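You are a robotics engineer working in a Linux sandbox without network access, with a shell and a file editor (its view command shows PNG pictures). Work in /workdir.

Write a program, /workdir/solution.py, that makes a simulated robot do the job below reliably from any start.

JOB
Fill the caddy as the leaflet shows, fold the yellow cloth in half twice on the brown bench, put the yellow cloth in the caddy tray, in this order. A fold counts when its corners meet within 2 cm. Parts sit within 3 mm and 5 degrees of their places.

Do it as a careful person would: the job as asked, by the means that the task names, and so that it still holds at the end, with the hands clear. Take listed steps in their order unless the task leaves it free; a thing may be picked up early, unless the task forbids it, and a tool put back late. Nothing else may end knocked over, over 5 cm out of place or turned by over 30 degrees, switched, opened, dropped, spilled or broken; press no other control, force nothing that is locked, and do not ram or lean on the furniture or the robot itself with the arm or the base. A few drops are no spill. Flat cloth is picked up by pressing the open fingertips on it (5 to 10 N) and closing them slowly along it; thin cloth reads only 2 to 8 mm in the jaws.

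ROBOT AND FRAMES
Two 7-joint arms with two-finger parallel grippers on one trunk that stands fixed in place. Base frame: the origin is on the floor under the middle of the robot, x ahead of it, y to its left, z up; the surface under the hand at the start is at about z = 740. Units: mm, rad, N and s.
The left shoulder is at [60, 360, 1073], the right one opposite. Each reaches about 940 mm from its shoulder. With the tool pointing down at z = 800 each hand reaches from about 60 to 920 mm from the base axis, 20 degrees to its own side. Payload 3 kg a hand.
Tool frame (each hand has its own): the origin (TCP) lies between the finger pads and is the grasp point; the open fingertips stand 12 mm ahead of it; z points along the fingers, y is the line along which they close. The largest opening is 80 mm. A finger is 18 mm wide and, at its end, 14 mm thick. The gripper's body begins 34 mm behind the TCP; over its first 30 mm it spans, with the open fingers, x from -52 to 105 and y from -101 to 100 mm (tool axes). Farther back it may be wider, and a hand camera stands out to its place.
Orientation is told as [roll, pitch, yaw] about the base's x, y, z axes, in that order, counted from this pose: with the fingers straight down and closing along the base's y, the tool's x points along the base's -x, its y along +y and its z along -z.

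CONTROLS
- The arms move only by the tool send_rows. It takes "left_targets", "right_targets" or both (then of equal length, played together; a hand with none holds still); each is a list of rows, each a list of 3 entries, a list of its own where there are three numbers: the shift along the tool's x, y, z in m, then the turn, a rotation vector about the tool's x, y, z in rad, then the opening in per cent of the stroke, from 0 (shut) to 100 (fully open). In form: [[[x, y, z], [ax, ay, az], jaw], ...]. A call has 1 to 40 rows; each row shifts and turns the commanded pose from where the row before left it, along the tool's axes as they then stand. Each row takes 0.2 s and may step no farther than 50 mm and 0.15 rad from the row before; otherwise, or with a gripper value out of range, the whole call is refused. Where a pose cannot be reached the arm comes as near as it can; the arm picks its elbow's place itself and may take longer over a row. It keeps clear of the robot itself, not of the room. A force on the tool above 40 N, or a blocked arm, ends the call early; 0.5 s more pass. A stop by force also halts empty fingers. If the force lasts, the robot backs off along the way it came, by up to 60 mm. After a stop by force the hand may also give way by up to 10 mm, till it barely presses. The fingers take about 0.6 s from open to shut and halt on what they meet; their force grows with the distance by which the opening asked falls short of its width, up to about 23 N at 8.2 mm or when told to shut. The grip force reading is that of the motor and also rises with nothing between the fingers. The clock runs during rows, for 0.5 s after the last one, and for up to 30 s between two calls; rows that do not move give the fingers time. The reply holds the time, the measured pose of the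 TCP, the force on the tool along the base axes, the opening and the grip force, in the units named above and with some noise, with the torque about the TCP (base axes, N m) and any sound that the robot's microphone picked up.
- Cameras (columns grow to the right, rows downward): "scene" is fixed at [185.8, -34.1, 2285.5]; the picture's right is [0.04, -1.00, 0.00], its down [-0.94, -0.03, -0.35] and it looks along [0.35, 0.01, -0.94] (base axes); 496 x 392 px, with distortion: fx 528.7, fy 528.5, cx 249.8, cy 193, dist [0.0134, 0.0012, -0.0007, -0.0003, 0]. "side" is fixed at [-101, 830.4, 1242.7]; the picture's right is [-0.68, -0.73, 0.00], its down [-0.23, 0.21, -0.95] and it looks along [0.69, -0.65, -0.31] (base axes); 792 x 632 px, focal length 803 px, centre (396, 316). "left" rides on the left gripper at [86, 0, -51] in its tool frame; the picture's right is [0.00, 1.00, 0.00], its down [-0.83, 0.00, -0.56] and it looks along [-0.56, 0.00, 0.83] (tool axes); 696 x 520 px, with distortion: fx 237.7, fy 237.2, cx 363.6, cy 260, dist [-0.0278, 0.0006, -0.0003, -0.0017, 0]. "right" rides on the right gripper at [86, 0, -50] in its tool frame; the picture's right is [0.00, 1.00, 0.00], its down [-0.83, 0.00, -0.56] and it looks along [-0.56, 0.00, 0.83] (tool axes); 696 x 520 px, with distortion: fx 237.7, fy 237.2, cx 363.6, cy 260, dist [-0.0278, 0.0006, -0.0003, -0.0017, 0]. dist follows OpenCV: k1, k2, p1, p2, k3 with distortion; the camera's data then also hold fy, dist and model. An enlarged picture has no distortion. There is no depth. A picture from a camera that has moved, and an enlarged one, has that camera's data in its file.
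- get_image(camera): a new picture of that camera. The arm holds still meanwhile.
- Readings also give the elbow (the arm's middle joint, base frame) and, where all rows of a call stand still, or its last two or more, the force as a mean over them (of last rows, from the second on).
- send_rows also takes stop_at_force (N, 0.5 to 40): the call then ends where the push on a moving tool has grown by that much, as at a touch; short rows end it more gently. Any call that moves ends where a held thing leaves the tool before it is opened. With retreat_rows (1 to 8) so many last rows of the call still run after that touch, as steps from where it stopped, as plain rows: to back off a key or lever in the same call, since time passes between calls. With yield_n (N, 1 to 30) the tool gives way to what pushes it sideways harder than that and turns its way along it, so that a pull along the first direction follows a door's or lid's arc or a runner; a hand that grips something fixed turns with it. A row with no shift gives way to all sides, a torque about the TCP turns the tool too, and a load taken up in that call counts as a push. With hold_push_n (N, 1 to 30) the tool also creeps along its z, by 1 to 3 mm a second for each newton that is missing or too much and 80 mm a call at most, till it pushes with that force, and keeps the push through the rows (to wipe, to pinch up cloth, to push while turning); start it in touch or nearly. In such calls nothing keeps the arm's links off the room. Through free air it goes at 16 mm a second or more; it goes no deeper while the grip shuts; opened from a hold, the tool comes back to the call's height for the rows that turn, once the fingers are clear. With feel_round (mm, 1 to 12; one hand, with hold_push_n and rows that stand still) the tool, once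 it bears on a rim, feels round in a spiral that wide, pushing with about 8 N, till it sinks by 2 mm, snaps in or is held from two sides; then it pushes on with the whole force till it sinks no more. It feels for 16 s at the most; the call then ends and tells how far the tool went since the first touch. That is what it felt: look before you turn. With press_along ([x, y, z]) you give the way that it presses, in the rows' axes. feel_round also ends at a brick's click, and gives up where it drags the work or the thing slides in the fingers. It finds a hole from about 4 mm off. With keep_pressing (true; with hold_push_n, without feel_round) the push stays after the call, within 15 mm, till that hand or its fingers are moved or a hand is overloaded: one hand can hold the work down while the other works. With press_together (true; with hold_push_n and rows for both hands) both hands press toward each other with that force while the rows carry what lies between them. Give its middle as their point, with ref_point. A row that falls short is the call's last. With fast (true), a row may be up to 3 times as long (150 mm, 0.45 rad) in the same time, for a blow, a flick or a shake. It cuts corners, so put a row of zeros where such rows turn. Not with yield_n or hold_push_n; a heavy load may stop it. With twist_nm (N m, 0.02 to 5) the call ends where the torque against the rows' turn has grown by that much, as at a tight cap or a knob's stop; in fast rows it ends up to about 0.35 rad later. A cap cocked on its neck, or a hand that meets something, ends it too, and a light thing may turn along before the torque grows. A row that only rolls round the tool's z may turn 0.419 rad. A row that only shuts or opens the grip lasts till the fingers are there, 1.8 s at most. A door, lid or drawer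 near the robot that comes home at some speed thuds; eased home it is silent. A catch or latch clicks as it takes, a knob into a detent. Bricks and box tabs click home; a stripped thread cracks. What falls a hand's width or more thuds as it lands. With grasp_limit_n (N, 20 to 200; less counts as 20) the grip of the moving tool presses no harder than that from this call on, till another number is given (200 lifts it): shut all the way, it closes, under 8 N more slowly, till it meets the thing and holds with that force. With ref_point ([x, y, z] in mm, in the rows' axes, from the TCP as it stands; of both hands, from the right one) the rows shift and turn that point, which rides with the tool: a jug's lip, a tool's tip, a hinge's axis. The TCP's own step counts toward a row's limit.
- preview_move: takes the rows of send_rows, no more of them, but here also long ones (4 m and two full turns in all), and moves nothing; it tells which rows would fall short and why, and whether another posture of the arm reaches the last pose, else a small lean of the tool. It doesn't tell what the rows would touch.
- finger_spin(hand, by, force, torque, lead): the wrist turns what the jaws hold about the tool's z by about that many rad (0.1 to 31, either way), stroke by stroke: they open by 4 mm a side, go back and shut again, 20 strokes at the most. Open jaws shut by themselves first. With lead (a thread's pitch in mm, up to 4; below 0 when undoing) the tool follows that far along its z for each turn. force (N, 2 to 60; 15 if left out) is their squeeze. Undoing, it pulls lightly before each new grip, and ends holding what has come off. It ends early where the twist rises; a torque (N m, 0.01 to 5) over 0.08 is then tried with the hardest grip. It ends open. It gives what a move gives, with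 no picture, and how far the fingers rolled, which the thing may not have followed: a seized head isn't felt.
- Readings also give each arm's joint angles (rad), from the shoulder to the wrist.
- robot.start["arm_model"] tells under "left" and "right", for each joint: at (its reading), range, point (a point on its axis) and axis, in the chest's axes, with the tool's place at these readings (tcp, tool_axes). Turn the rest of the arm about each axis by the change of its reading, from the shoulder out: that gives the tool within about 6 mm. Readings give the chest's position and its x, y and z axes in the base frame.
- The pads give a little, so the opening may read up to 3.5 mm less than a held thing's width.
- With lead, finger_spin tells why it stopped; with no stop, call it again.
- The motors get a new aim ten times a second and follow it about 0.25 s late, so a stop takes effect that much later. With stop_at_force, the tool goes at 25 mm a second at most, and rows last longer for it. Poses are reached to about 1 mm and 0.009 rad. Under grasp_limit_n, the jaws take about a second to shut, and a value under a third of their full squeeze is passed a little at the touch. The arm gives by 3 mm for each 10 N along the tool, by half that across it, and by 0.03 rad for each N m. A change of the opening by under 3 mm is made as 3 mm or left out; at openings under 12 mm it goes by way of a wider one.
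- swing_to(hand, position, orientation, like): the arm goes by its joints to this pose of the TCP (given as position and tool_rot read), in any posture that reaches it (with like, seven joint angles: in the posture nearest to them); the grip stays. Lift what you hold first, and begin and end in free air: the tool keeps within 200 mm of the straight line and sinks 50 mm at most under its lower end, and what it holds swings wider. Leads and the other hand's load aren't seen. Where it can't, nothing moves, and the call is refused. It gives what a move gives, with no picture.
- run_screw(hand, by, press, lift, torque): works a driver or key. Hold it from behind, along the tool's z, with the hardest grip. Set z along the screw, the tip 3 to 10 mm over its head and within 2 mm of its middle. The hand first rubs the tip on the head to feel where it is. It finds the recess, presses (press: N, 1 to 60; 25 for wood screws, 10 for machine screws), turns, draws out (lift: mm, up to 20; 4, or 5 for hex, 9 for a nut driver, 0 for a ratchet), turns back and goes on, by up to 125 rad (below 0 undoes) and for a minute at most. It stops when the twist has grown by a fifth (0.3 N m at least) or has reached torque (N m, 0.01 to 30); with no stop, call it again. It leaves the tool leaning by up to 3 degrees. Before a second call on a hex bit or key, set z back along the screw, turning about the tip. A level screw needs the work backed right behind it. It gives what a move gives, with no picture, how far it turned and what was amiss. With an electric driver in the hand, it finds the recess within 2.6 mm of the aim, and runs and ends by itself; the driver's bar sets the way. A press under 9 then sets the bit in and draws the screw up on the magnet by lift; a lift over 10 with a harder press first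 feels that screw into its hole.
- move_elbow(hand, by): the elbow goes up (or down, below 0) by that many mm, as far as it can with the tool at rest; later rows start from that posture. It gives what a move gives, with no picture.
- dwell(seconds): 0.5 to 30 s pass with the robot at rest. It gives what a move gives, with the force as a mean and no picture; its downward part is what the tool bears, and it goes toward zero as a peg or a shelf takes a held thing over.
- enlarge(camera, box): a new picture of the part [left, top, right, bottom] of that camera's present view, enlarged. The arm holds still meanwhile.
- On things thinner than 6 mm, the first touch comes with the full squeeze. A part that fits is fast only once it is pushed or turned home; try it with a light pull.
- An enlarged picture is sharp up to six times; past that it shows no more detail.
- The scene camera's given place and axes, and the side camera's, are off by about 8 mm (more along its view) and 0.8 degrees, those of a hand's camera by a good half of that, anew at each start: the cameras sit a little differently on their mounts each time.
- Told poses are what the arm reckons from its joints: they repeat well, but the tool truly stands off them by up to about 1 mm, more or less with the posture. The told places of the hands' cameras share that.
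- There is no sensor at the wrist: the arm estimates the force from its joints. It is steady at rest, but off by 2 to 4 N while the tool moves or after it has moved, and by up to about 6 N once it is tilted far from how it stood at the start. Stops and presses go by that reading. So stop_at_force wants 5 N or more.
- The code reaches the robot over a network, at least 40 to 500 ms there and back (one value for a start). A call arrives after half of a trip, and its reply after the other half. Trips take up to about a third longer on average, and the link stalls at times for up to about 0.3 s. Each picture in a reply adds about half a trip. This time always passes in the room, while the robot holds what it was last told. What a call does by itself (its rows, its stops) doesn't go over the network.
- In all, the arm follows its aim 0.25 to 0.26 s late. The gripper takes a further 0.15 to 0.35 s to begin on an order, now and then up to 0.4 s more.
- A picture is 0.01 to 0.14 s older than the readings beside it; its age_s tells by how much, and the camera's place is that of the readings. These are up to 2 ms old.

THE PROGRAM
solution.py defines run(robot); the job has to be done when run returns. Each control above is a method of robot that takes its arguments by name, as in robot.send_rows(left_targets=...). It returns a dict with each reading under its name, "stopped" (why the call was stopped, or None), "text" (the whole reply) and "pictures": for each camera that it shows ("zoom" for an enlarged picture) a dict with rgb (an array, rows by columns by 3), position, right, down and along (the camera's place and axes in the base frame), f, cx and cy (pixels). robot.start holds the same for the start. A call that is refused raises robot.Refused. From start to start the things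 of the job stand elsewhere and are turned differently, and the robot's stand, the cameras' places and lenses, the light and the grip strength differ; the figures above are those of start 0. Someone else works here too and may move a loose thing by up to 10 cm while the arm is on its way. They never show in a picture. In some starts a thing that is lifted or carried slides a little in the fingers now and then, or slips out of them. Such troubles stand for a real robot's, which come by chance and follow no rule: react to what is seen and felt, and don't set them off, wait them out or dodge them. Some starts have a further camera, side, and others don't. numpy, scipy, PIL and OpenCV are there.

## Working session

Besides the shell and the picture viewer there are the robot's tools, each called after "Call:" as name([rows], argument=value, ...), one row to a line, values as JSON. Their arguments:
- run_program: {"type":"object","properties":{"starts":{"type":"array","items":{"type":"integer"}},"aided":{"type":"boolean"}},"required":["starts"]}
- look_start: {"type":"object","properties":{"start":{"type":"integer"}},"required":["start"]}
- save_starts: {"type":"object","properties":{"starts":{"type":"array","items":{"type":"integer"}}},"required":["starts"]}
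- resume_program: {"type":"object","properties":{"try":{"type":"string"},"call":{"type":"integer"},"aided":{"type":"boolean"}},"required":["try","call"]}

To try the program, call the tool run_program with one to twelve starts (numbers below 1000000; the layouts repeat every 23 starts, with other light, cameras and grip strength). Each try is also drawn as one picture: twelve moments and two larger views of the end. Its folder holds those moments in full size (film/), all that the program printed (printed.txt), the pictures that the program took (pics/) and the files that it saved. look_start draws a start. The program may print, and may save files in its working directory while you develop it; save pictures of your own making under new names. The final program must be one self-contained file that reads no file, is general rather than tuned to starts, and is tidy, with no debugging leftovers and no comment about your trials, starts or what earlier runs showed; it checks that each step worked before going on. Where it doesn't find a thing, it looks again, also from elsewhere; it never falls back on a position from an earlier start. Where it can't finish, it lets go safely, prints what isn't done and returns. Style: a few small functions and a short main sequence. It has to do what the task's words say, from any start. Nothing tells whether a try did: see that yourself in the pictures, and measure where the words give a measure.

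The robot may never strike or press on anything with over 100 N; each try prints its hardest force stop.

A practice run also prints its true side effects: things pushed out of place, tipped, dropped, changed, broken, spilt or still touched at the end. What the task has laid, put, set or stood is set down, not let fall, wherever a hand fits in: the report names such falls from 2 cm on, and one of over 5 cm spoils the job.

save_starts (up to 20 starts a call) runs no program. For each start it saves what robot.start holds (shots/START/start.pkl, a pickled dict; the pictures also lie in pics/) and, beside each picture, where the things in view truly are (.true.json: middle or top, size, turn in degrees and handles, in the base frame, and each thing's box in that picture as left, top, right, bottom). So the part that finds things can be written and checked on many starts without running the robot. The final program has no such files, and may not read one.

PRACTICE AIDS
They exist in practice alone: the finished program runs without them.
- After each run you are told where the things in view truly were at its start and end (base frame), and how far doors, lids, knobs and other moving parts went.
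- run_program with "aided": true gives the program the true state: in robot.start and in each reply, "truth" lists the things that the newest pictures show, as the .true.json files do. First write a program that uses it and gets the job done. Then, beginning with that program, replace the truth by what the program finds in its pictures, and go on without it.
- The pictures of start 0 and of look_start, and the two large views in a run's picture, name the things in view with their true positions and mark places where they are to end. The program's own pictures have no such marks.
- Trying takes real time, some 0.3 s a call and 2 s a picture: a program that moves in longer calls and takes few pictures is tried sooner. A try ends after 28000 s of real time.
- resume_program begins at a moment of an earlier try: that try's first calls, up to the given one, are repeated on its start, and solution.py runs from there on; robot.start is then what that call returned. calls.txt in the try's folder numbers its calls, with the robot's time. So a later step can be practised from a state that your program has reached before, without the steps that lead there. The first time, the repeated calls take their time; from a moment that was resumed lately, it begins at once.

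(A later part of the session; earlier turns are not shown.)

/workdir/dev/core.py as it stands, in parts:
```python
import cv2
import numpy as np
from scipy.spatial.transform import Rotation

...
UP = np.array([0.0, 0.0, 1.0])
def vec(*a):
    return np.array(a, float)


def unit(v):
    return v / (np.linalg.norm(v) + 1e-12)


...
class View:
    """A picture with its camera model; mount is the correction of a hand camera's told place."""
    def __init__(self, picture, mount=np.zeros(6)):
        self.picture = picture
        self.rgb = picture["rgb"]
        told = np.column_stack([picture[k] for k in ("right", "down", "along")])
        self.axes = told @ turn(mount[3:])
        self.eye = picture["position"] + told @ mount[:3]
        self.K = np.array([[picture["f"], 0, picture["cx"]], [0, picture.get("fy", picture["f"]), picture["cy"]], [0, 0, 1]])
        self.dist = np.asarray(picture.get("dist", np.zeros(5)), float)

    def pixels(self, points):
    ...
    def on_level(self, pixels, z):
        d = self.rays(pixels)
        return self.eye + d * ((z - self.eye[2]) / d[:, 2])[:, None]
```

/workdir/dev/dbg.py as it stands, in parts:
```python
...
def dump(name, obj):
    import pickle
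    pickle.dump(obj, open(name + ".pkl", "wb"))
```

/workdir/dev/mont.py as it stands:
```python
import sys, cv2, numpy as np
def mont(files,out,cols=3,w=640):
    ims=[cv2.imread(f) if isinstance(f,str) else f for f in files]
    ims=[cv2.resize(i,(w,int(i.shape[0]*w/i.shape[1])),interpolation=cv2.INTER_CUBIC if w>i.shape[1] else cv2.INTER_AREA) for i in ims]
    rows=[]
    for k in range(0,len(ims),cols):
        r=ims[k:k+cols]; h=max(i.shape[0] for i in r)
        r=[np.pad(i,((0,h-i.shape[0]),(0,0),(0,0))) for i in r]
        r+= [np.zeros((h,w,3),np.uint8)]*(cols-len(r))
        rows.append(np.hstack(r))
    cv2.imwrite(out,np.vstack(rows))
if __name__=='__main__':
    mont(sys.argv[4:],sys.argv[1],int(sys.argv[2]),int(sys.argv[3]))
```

```bash
cd /workdir; for d in runs/0{05,06,07,08,09,10}*; do echo $d; head -1 $d/printed.txt; tail -1 $d/printed.txt; done; which gcc g++ cc clang; python3 -m pip list 2>/dev/null | head -40
```

```text
runs/005_start0
1798361324.7456136
27.313894510269165 1798361352.0595107
runs/005_start1
1798361325.1783872
26.431612491607666 1798361351.6100023
runs/005_start13
1798361326.7224267
28.230992555618286 1798361354.9534216
runs/005_start18
1798361327.2434452
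27.487077236175537 1798361354.7305264
runs/005_start5
1798361325.6882539
23.913053512573242 1798361349.6013103
runs/005_start7
1798361326.0871367
25.34315848350525 1798361351.430298
runs/006*
runs/007*
runs/008*
runs/009*
runs/010*head: cannot open 'runs/006*/printed.txt' for reading: No such file or directory
tail: cannot open 'runs/006*/printed.txt' for reading: No such file or directory
head: cannot open 'runs/007*/printed.txt' for reading: No such file or directory
tail: cannot open 'runs/007*/printed.txt' for reading: No such file or directory
head: cannot open 'runs/008*/printed.txt' for reading: No such file or directory
tail: cannot open 'runs/008*/printed.txt' for reading: No such file or directory
head: cannot open 'runs/009*/printed.txt' for reading: No such file or directory
tail: cannot open 'runs/009*/printed.txt' for reading: No such file or directory
head: cannot open 'runs/010*/printed.txt' for reading: No such file or directory
tail: cannot open 'runs/010*/printed.txt' for reading: No such file or directory
which: no gcc in (/usr/local/sbin:/usr/local/bin:/usr/sbin:/usr/bin:/sbin:/bin)
which: no g++ in (/usr/local/sbin:/usr/local/bin:/usr/sbin:/usr/bin:/sbin:/bin)
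which: no cc in (/usr/local/sbin:/usr/local/bin:/usr/sbin:/usr/bin:/sbin:/bin)
which: no clang in (/usr/local/sbin:/usr/local/bin:/usr/sbin:/usr/bin:/sbin:/bin)
```

```bash
cd /workdir; ls runs/005_start0; cat > dev/v.py <<'E'
import pickle,sys
sys.path.insert(0,'dev')
from mont import mont
L=lambda s:pickle.load(open(f'runs/005_start{s}/log.pkl','rb'))['log']
a=L(0);b=L(7);c=L(13)
mont([x['pic']['rgb'][...,::-1] for x in (a[0],a[4],a[2],b[0],b[7],b[5])],'dev/m.png',3,660)
E
python3 dev/v.py
```

```text
calls.txt
film
film.png
log.pkl
pics
printed.txt
solution.py
```

View /workdir/dev/m.png

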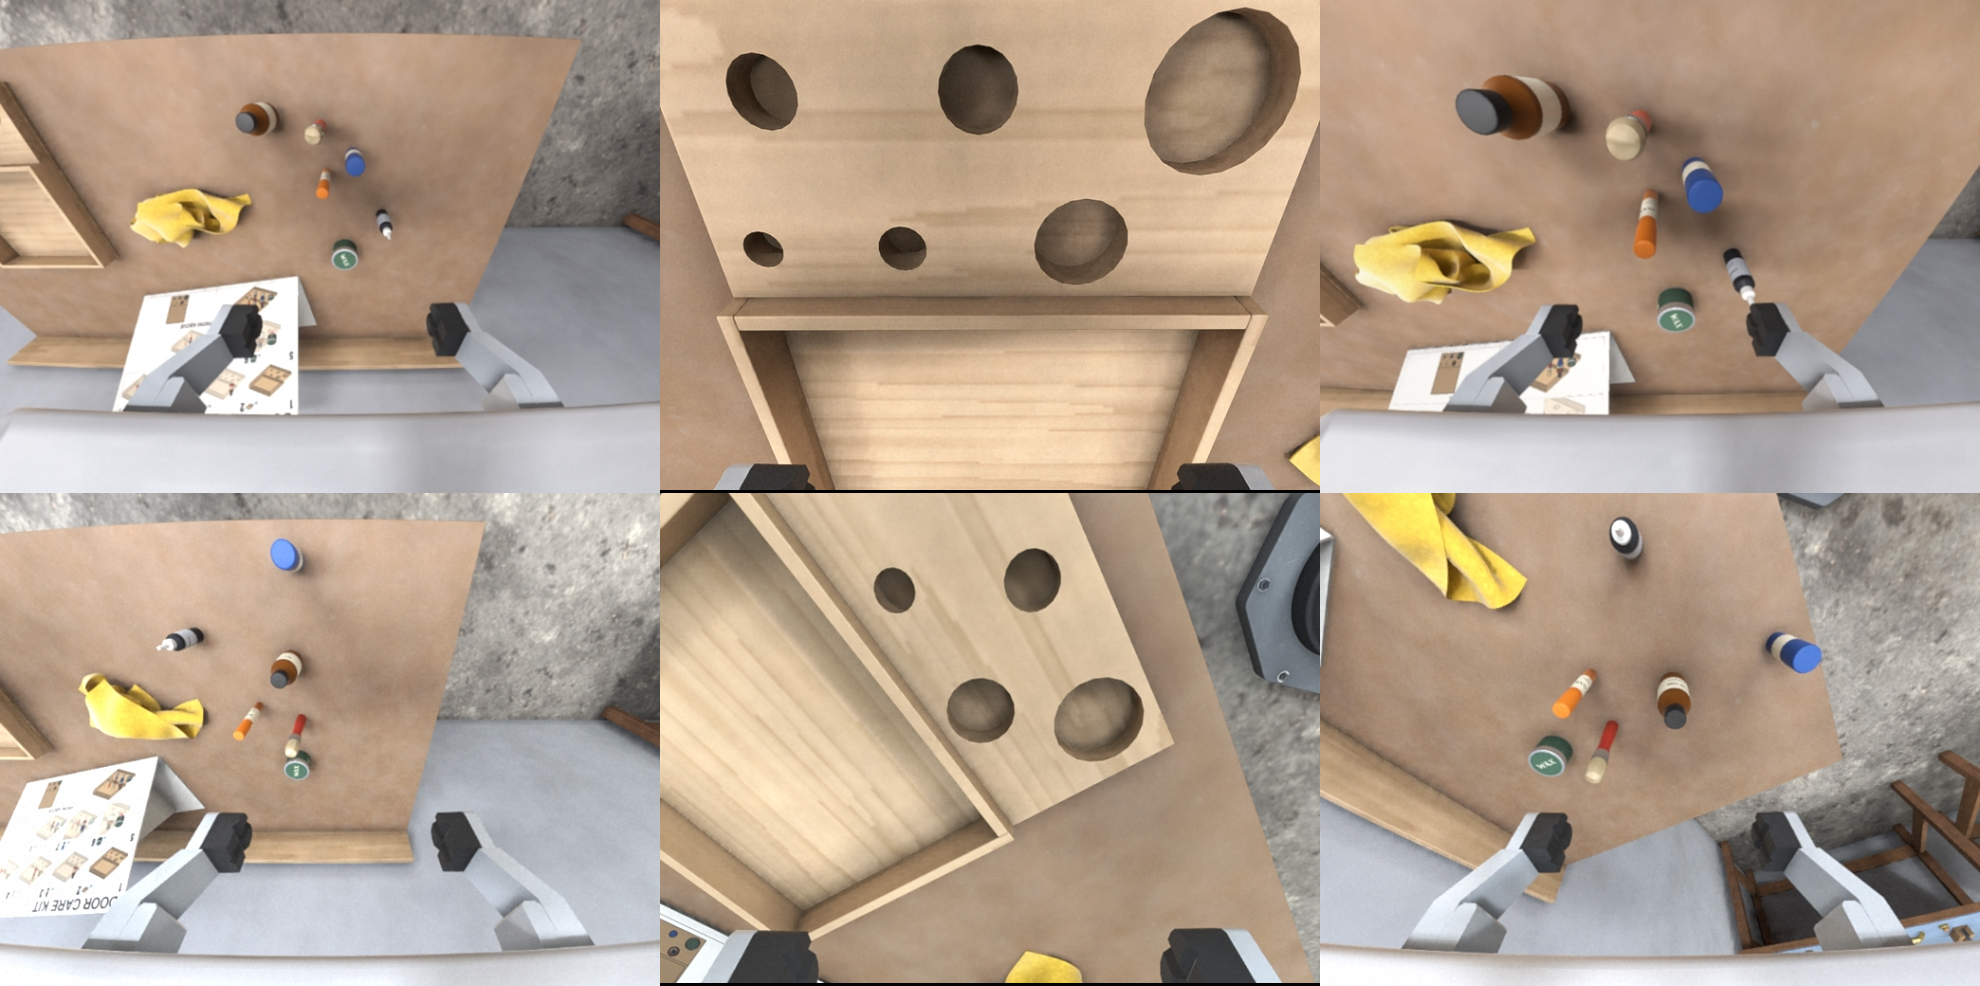

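```bash
cd /workdir; cat > dev/v.py <<'E'
import pickle,sys,json
sys.path.insert(0,'dev')
from core import *
def loadpic(p):
    d=json.load(open(p+'.json')); d={k:(np.array(v) if isinstance(v,list) else v) for k,v in d.items()}
    d['rgb']=cv2.imread(p+'.png')[...,::-1].copy(); return d
def samp(v,P):
    px=v.pixels(P).astype(np.float32); return cv2.remap(v.rgb,px[...,0],px[...,1],cv2.INTER_CUBIC)
v=View(loadpic('runs/003_start0/pics/008_zoom'))
T=pickle.load(open('runs/005_start0/log.pkl','rb'))
out=[]
for k in ("bottle","brush","pen","tin","stick","puffer"):
    c=vec(*T['T'][k]['centre']); c[2]=740
    n=unit(np.cross(c-v.eye,UP))
    u,z=np.meshgrid(np.arange(-45,35,.25),np.arange(150,-25,-.25))
    im=samp(v,c+u[...,None]*n+z[...,None]*UP)
    for zz in range(-20,150,10):
        cv2.line(im,(0,int((150-zz)*4)),(12,int((150-zz)*4)),(0,0,0),1); cv2.putText(im,str(zz),(13,int((150-zz)*4)+4),0,.4,(0,0,0))
    out.append(im)
a=np.hstack(out)
v=View(T['log'][3]['pic'])
y,x=np.meshgrid(np.arange(140,-140,-1/3),np.arange(-20,-190,-1/3))
im=samp(v,np.stack([x+730,y-320,x*0+770],-1))
for yy in range(-120,140,20): cv2.putText(im,str(yy),(int((140-yy)*3),12),0,.4,(0,0,255));cv2.line(im,(int((140-yy)*3),0),(int((140-yy)*3),20),(0,0,255))
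for xx in range(-180,-20,20): cv2.putText(im,str(xx),(0,int((-20-xx)*3)),0,.4,(0,0,255));cv2.line(im,(0,int((-20-xx)*3)),(20,int((-20-xx)*3)),(0,0,255))
im=np.pad(im,((0,0),(0,a.shape[1]-im.shape[1]),(0,0)))
cv2.imwrite('dev/m.png',np.vstack([a,im])[...,::-1])
E
python3 dev/v.py
```

```text
(no output)
```

View /workdir/dev/m.png

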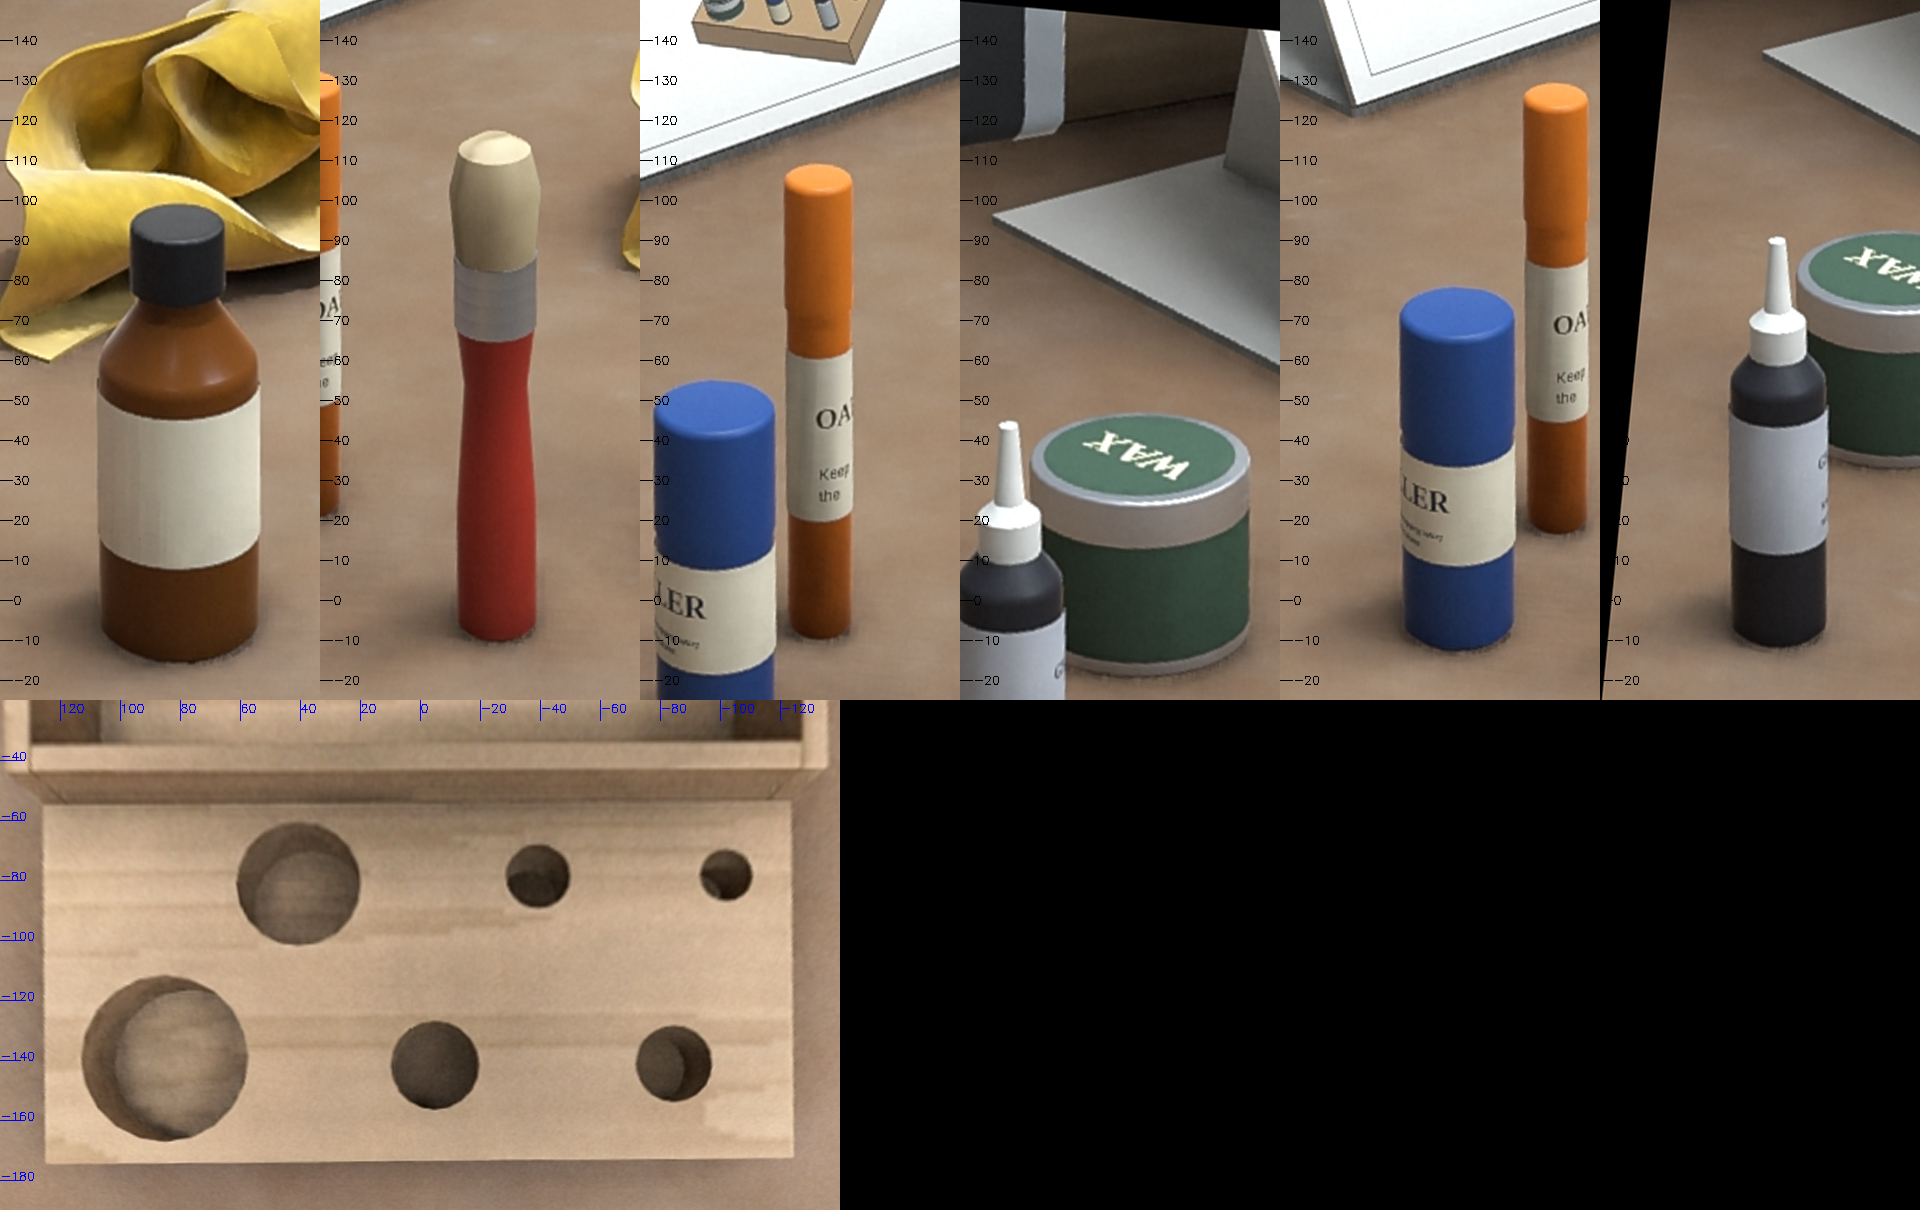

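```bash
cd /workdir
cat > dev/see.py <<'E'


def sample(image, pixels):
    """Interpolated values of an image at pixels of any shape; zero outside it."""
    flat = pixels.reshape(-1, 2).astype(np.float32)
    padded = np.zeros((-(-len(flat) // 1000) * 1000, 2), np.float32)
    padded[:len(flat)] = flat
    out = cv2.remap(image, padded.reshape(-1, 1000, 2), None, cv2.INTER_LINEAR)
    return out.reshape((-1,) + image.shape[2:])[:len(flat)].reshape(pixels.shape[:-1] + image.shape[2:])


def edge_pixels(view, points, outward, reach, sign=0):
    """The strongest edge within reach (mm) of each point; with a sign, only where it gets brighter outward."""
    t = np.linspace(-reach - 1, reach + 1, 61)
    px = view.pixels(points[:, None] + t[:, None] * outward[:, None])
    colour = sample(view.soft, px)
    slope = np.gradient(np.sqrt(colour), t, axis=1)
    strength = np.maximum(sign * slope.sum(2), 0) / 1.7 if sign else np.linalg.norm(slope, axis=2)
    best = np.argmax(strength * (np.abs(t) <= reach), 1)
    peak = strength[np.arange(len(best)), best]
    weight = np.maximum(strength - 0.6 * peak[:, None], 0) * (np.abs(t - t[best, None]) < 1.2) + 1e-9
    found = (px * weight[..., None]).sum(1) / weight.sum(1)[:, None]
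    good = (peak > 0.25) & view.shows(px[:, 0]) & view.shows(px[:, -1])
    return found[good], good


def circle(n):
    a = np.arange(n) * 2 * np.pi / n
    return np.column_stack([np.cos(a), np.sin(a), 0 * a])
E
python3 - <<'E'
s=open('dev/core.py').read()
s=s.replace('''        self.rgb = picture["rgb"]
''','''        self.rgb = picture["rgb"]
        self.mount = mount
''')
s+='''
    def shows(self, pixels):
        h, w = self.rgb.shape[:2]
        return (pixels[..., 0] > 1) & (pixels[..., 0] < w - 2) & (pixels[..., 1] > 1) & (pixels[..., 1] < h - 2)

    @cached_property
    def soft(self):
        return cv2.GaussianBlur(self.rgb.astype(np.float32), (0, 0), 0.7)
'''
s=s.replace("import cv2\n","from functools import cached_property\n\nimport cv2\n").replace("from scipy.spatial","from scipy.optimize import least_squares\nfrom scipy.spatial")
open('dev/core.py','w').write(s)
E
cat > dev/ba.py <<'E'
import pickle,sys
exec(open('dev/core.py').read()+open('dev/see.py').read())
H=np.array([[-78,40,20.4],[-76,-40,10.5],[-76,-102,8.6],[-138,85,27.6],[-140,-5,14.6],[-140,-85,12.4]],float)
Z=770.
starts=[0,1,5,7,13,18]
D={s:pickle.load(open(f'runs/005_start{s}/log.pkl','rb')) for s in starts}
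M={s:np.zeros(6) for s in starts}
for it,reach in enumerate((6,3,1.5,1.0)):
    obs=[]
    for s in starts:
        c=vec(*D[s]['T']['caddy']['centre'][:2])
        for l in D[s]['log']:
            if l['hand']!='right': continue
            v=View(l['pic'],M[s]); C=circle(48)
            P=(np.column_stack([H[:,:2]+c,np.full(6,Z)])[:,None]+H[:,2,None,None]*C).reshape(-1,3); N=np.tile(C,(6,1)); idx=np.repeat(np.arange(6),48)
            if it==0:
                g=np.stack(np.meshgrid(np.arange(-14,15.),np.arange(-14,15.),[0]),-1).reshape(-1,3)
                gr=v.soft.sum(2)
                sc=(sample(gr,v.pixels(g[:,None]+P+2*N))-sample(gr,v.pixels(g[:,None]+P-2*N))).mean(1)
                P=P+g[sc.argmax()]
            px,good=edge_pixels(v,P,N,min(reach,3),1)
            obs.append((s,l,px,idx[good],c))
    def res(x):
        h=x[:18].reshape(6,3); z=x[18]; out=[]
        for s,l,px,idx,c in obs:
            k=starts.index(s); m=x[19+6*k:25+6*k]*[1,1,1,.002,.002,.002]
            q=View(l['pic'],m).on_level(px,z)[:,:2]-c-h[idx,:2]
            out.append(np.linalg.norm(q,axis=1)-h[idx,2])
        return np.concatenate(out+[x[19:]*0.3])
    x=np.r_[H.ravel(),Z,np.concatenate([M[s]/[1,1,1,.002,.002,.002] for s in starts])]
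    r=least_squares(res,x,loss='soft_l1',f_scale=0.3); x=r.x
    H=x[:18].reshape(6,3); Z=x[18]
    for k,s in enumerate(starts): M[s]=x[19+6*k:25+6*k]*[1,1,1,.002,.002,.002]
    print(it,np.median(abs(r.fun)),Z)
np.set_printoptions(precision=2,suppress=True,linewidth=150)
print(H)
for s in starts: print(s,M[s][:3],np.degrees(M[s][3:]))
for s,l,px,idx,c in obs:
    q=View(l['pic'],M[s]).on_level(px,Z)[:,:2]-c-H[idx,:2]
    r=least_squares(lambda d:np.linalg.norm(q-d,axis=1)-H[idx,2],[0,0],loss='soft_l1',f_scale=.3)
    print(s,l['tag'],r.x,round(np.median(abs(r.fun)),2),end=' | ')
E
python3 dev/ba.py
```

```text
0 0.22680366077282788 772.4772486806
1 0.2288191986065371 772.244596194177
2 0.23477879987082773 772.2673624456835
3 0.2363213312275967 772.2368895844379
[[ -77.37   39.09   20.45]
 [ -75.49  -40.84   10.45]
 [ -75.64 -103.77    8.37]
 [-135.23   84.19   27.42]
 [-138.33   -5.72   14.48]
 [-138.54  -85.61   12.47]]
0 [-0.97  3.51 -0.24] [-0.13 -0.29  0.45]
1 [ 2.49  0.65 -2.06] [-0.36  0.04  0.32]
5 [ 0.07  2.7  -5.6 ] [-0.33 -0.2  -0.12]
7 [-0.57  9.19 -2.17] [-0.27  0.21  0.22]
13 [ 0.94  2.72 -4.42] [-0.32 -0.31  0.07]
18 [4.17 0.53 1.08] [-0.42 -0.    0.01]
0 survey [-0.16 -0.08] 0.19 | 0 cal [-0.15 -0.09] 0.11 | 0 calz [0.   0.06] 0.17 | 0 cal [-0.14 -0.05] 0.13 | 0 calz [-0.2   0.26] 0.15 | 0 cal [-0.14 -0.19] 0.17 | 0 calz [ 0.24 -0.31] 0.14 | 1 survey [-0.05 -0.  ] 0.18 | 1 cal [-0.12 -0.04] 0.1 | 1 calz [-0.01  0.1 ] 0.17 | 1 cal [ 0.17 -0.55] 0.12 | 1 calz [ 0.1  -0.17] 0.13 | 1 cal [ 0.35 -0.18] 0.18 | 1 calz [ 0.65 -0.19] 0.11 | 5 survey [0.27 0.06] 0.24 | 5 cal [ 0.02 -0.  ] 0.13 | 5 calz [0.17 0.13] 0.17 | 5 cal [ 1.14 -0.53] 0.13 | 5 calz [ 1.23 -0.25] 0.15 | 5 cal [0.23 0.95] 0.17 | 5 calz [0.53 0.87] 0.14 | 7 survey [-0.13 -0.02] 0.36 | 7 cal [-0.08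 -0.12] 0.09 | 7 calz [0.06 0.02] 0.14 | 7 cal [-0.43 -0.14] 0.15 | 7 calz [-0.53  0.06] 0.08 | 7 cal [-0.19 -0.51] 0.29 | 7 calz [ 0.13 -0.54] 0.06 | 13 survey [ 0.03 -0.09] 0.18 | 13 cal [-0.11 -0.2 ] 0.1 | 13 calz [0.13 0.02] 0.21 | 13 cal [-0.12  0.16] 0.13 | 13 calz [-0.21  0.51] 0.17 | 13 cal [-0.35  0.14] 0.15 | 13 calz [0.03 0.05] 0.16 | 18 survey [-0.11  0.14] 0.32 | 18 cal [-0.08  0.11] 0.11 | 18 calz [0.04 0.29] 0.16 | 18 cal [0.24 0.17] 0.11 | 18 calz [0.11 0.51] 0.12 | 18 cal [-0.59  0.18] 0.18 | 18 calz [-0.26  0.03] 0.13 | 
```

```bash
cd /workdir; cat > dev/items.py <<'E'


BENCH = 740.0
BLOCK = 772.0

# Outlines from the foot up: (height, radius, colour of the piece that ends here).
SHAPES = {
    "oil bottle": [(0, 18.3, "amber"), (1.5, 19.7, "amber"), (23, 19.7, "amber"), (61, 19.9, "cream"), (66, 19.7, "amber"),
                   (84, 10, "amber"), (84.1, 11.7, "black"), (99, 11.7, "black"), (100, 10.6, "black"), (100, 0, "black")],
    "wax brush": [(0, 8.3, "red"), (1.5, 9.7, "red"), (35, 9.7, "red"), (58, 8, "red"), (74, 9.3, "red"), (74.1, 10.2, "metal"),
                  (92, 10.2, "metal"), (107, 11.3, "bristle"), (117, 9.2, "bristle"), (121, 0, "bristle")],
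    "touch-up pen": [(0, 6.6, "orange"), (1.5, 7.9, "orange"), (29, 7.9, "orange"), (70, 8.1, "cream"), (78, 7.9, "orange"),
                     (78.1, 8.6, "orange"), (111, 8.6, "orange"), (112, 7.6, "orange"), (112, 0, "orange")],
    "wax tin": [(0, 25.5, "metal"), (1.5, 26.8, "metal"), (32, 26.9, "green"), (32.1, 27.5, "metal"), (42, 27.5, "metal"),
                (43, 26.5, "metal"), (43, 24, "metal"), (43, 0, "green")],
    "filler stick": [(0, 12.6, "blue"), (1.5, 13.9, "blue"), (21, 13.9, "blue"), (46, 14.1, "cream"), (46.1, 14.4, "blue"),
                     (77, 14.4, "blue"), (78, 13.3, "blue"), (78, 0, "blue")],
    "graphite puffer": [(0, 10.5, "black"), (1.5, 11.8, "black"), (23, 11.8, "black"), (55, 12, "metal"), (62, 11.8, "black"),
                        (68, 7, "black"), (78, 7, "white"), (80, 3.5, "white"), (96, 2.2, "white"), (96, 0, "white")],
}


class Shape:
    """A solid of revolution, as surface points and as a stack of discs."""

    def __init__(self, outline):
        rings, ends = [], [(0, 0, None)] + outline
        for (z0, r0, _), (z1, r1, colour) in zip(ends, ends[1:]):
            length = np.hypot(z1 - z0, r1 - r0)
            n = int(np.ceil(length / 7))
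            for t in (np.arange(n) + 0.5) / n:
                rings.append((z0 + t * (z1 - z0), r0 + t * (r1 - r0), (r0 - r1) / length, (z1 - z0) / length, length / n, colour))
        z, r, nz, nr, width = (np.array([ring[k] for ring in rings])[:, None, None] for k in range(5))
        c = circle(14)
        self.points = (z * UP + r * c).reshape(-1, 3)
        self.normals = (nz * UP + nr * c).reshape(-1, 3)
        self.areas = np.repeat(r * width, len(c))
        self.colours = np.repeat([ring[5] for ring in rings], len(c))
        heights, radii = np.array([o[:2] for o in outline], float).T
        self.height, self.radius = heights.max(), radii.max()
        first = np.r_[True, np.diff(heights) > 0]
        self.z = np.union1d(heights, np.arange(4, self.height - 2, 3.0))
        self.r = np.interp(self.z, heights[first], radii[first])

    def miss(self, foot, axes, eye, rays):
        """By how much each ray passes the solid; zero on its outline."""
        eye, rays = (eye - foot) @ axes, rays @ axes
        q = eye[:2] + ((self.z - eye[2]) / rays[:, 2:])[..., None] * rays[:, None, :2]
        return (np.linalg.norm(q, axis=2) - self.r).min(1)

    def outline(self, foot, axes, eye):
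        c = circle(48) @ axes.T
        points = (foot + self.z[:, None, None] * axes[:, 2] + self.r[:, None, None] * c).reshape(-1, 3)
        on = self.miss(foot, axes, eye, points - eye) > -0.04
        return points[on], np.tile(c, (len(self.z), 1))[on]


SHAPE = {name: Shape(outline) for name, outline in SHAPES.items()}


def tint(rgb, bench):
    """Colours relative to the bench's: log ratios red/green and blue/green, and log brightness."""
    f = np.log((rgb + 12) / (bench + 12))
    return np.stack([f[..., 0] - f[..., 1], f[..., 2] - f[..., 1], f.mean(-1)], -1).astype(np.float32)


def bench_colour(view):
    x, y = np.meshgrid(np.arange(540, 1000, 8.0), np.arange(-300, 300, 8.0) + np.clip(view.eye[1], -200, 200))
    px = view.pixels(np.stack([x, y, 0 * x + BENCH], -1))
    rgb = sample(view.soft, px[view.shows(px)]) + 1
    warm = (rgb[:, 0] > 1.1 * rgb[:, 2]) & (rgb[:, 0] < 2 * rgb[:, 2])
    return np.median(rgb[warm] if warm.sum() > 50 else rgb, 0)
E
cat > dev/ba2.py <<'E'
import pickle,sys
exec(open('dev/core.py').read()+open('dev/see.py').read()+open('dev/items.py').read())
np.set_printoptions(precision=2,suppress=True,linewidth=150)
starts=[0,1,5,7,13,18]; I=np.eye(3)
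D={s:pickle.load(open(f'runs/005_start{s}/log.pkl','rb')) for s in starts}
S=vec(1,1,1,.002,.002,.002); col={}; ims=[]; MM={}
for s in starts:
    T=D[s]['T']; F={n:vec(*T[n.split()[-1]]['centre'][:2],740) for n in SHAPE}
    logs=[l for l in D[s]['log'] if l['hand']=='left']; m=np.zeros(6)
    for it,reach in enumerate((2,2,1.5)):
        obs=[]
        for l in logs:
            v=View(l['pic'],m); sh=np.zeros(3)
            O={n:SHAPE[n].outline(F[n],I,v.eye) for n in SHAPE}
            if it==0:
                P=np.vstack([o[0] for o in O.values()]);N=np.vstack([o[1] for o in O.values()])
                g=np.stack(np.meshgrid(np.arange(-16,17.),np.arange(-16,17.),[0]),-1).reshape(-1,3)
                sc=np.linalg.norm(sample(v.soft,v.pixels(g[:,None]+P+1.5*N))-sample(v.soft,v.pixels(g[:,None]+P-1.5*N)),axis=2).mean(1); sh=g[sc.argmax()]
            for n in SHAPE:
                px,good=edge_pixels(v,O[n][0]+sh,O[n][1],reach)
                if len(px)>20: obs.append((l,n,px))
        def res(x):
            out=[]
            for l,n,px in obs:
                v=View(l['pic'],x*S); out.append(SHAPE[n].miss(F[n],I,v.eye,v.rays(px)))
            return np.concatenate(out+[x*.3])
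        r=least_squares(res,m/S,loss='soft_l1',f_scale=.3); m=r.x*S
    print(s,m[:3],np.degrees(m[3:]),np.median(abs(r.fun))); MM[s]=m
    for l in logs:
        v=View(l['pic'],m); B=bench_colour(v); im=cv2.resize(v.rgb,None,fx=3,fy=3,interpolation=cv2.INTER_CUBIC)
        for n,sp in SHAPE.items():
            P=sp.points+F[n]; d=v.eye-P; c=(sp.normals*d).sum(1)/np.linalg.norm(d,axis=1)
            px=v.pixels(P); ok=(c>.35)&v.shows(px)&(px[:,1]<320)&(sp.areas>20)
            t=tint(sample(v.soft,px),B)
            for k in set(sp.colours): col.setdefault(k,[]).append(t[ok&(sp.colours==k)])
            for p in v.pixels(sp.outline(F[n],I,v.eye)[0]): cv2.circle(im,(int(p[0]*3+1.5),int(p[1]*3+1.5)),1,(0,255,0),-1)
        ims.append(im[:1000,500:1600,::-1])
        x, y = np.meshgrid(np.arange(540, 700, 8.0), np.arange(0, 300, 8.0)); px=v.pixels(np.stack([x,y,0*x+740],-1))
        if v.shows(px).any(): col.setdefault('bench',[]).append(tint(sample(v.soft,px[v.shows(px)]),B))
for k,v in col.items():
    v=np.vstack(v); print(k,len(v),*np.percentile(v,[10,25,50,75,90],axis=0).T)
pickle.dump(MM,open('dev/mleft.pkl','wb'))
sys.path.insert(0,'dev');from mont import mont
mont([ims[1],ims[5]],'dev/m.png',2,900)
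E
python3 dev/ba2.py
```

```text
0 [ 0.54  5.79 -7.75] [0.06 0.02 0.5 ] 0.5670518584444899
1 [-0.28  3.31 -0.73] [-0.18  0.11 -0.38] 0.5844987546651321
5 [ 0.06  5.92 -6.14] [ 0.79  0.01 -0.2 ] 0.6277588427168403
7 [1.8  1.05 4.15] [-0.22  0.19  0.07] 0.7858026097008057
13 [ 3.92  0.36 -1.23] [ 0.04  0.01 -0.53] 0.7178861888241848
18 [-1.41  2.88  4.02] [-0.15 -0.48 -0.32] 0.6027353822097181
cream 842 [-0.13 -0.11 -0.09 -0.06 -0.03] [0.   0.02 0.04 0.07 0.08] [-0.14 -0.04  0.09  0.26  0.37]
amber 762 [0.1  0.2  0.26 0.3  0.32] [-0.5  -0.43 -0.33 -0.21 -0.09] [-1.1  -0.93 -0.77 -0.63 -0.5 ]
black 1238 [-0.17 -0.15 -0.12 -0.07 -0.02] [0.07 0.12 0.16 0.19 0.22] [-1.24 -1.07 -0.77 -0.45 -0.25]
bristle 631 [-0.11 -0.08 -0.06 -0.05 -0.03] [-0.07 -0.06 -0.03 -0.01  0.02] [-0.15  0.    0.15  0.3   0.38]
metal 1092 [-0.2  -0.18 -0.15 -0.1  -0.03] [0.06 0.09 0.15 0.18 0.2 ] [-0.27 -0.16  0.06  0.21  0.32]
red 851 [0.47 0.61 0.74 0.8  0.82] [-0.08 -0.07 -0.05 -0.04 -0.02] [-0.86 -0.76 -0.66 -0.58 -0.49]
orange 1011 [0.16 0.24 0.33 0.41 0.44] [-0.75 -0.66 -0.49 -0.32 -0.2 ] [-0.7  -0.59 -0.39 -0.07  0.1 ]
green 1163 [-0.44 -0.41 -0.35 -0.28 -0.2 ] [-0.01  0.    0.03  0.06  0.09] [-0.84 -0.56 -0.26 -0.1   0.13]
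blue 1185 [-0.55 -0.51 -0.45 -0.33 -0.18] [0.37 0.53 0.61 0.66 0.68] [-0.78 -0.56 -0.33 -0.09 -0.02]
white 422 [-0.18 -0.17 -0.15 -0.13 -0.11] [0.1  0.13 0.15 0.16 0.17] [0.09 0.2  0.33 0.43 0.51]
bench 14563 [-0.02 -0.01 -0.    0.    0.01] [-0.01  0.    0.01  0.02  0.04] [-0.12 -0.03  0.05  0.1   0.13]
```

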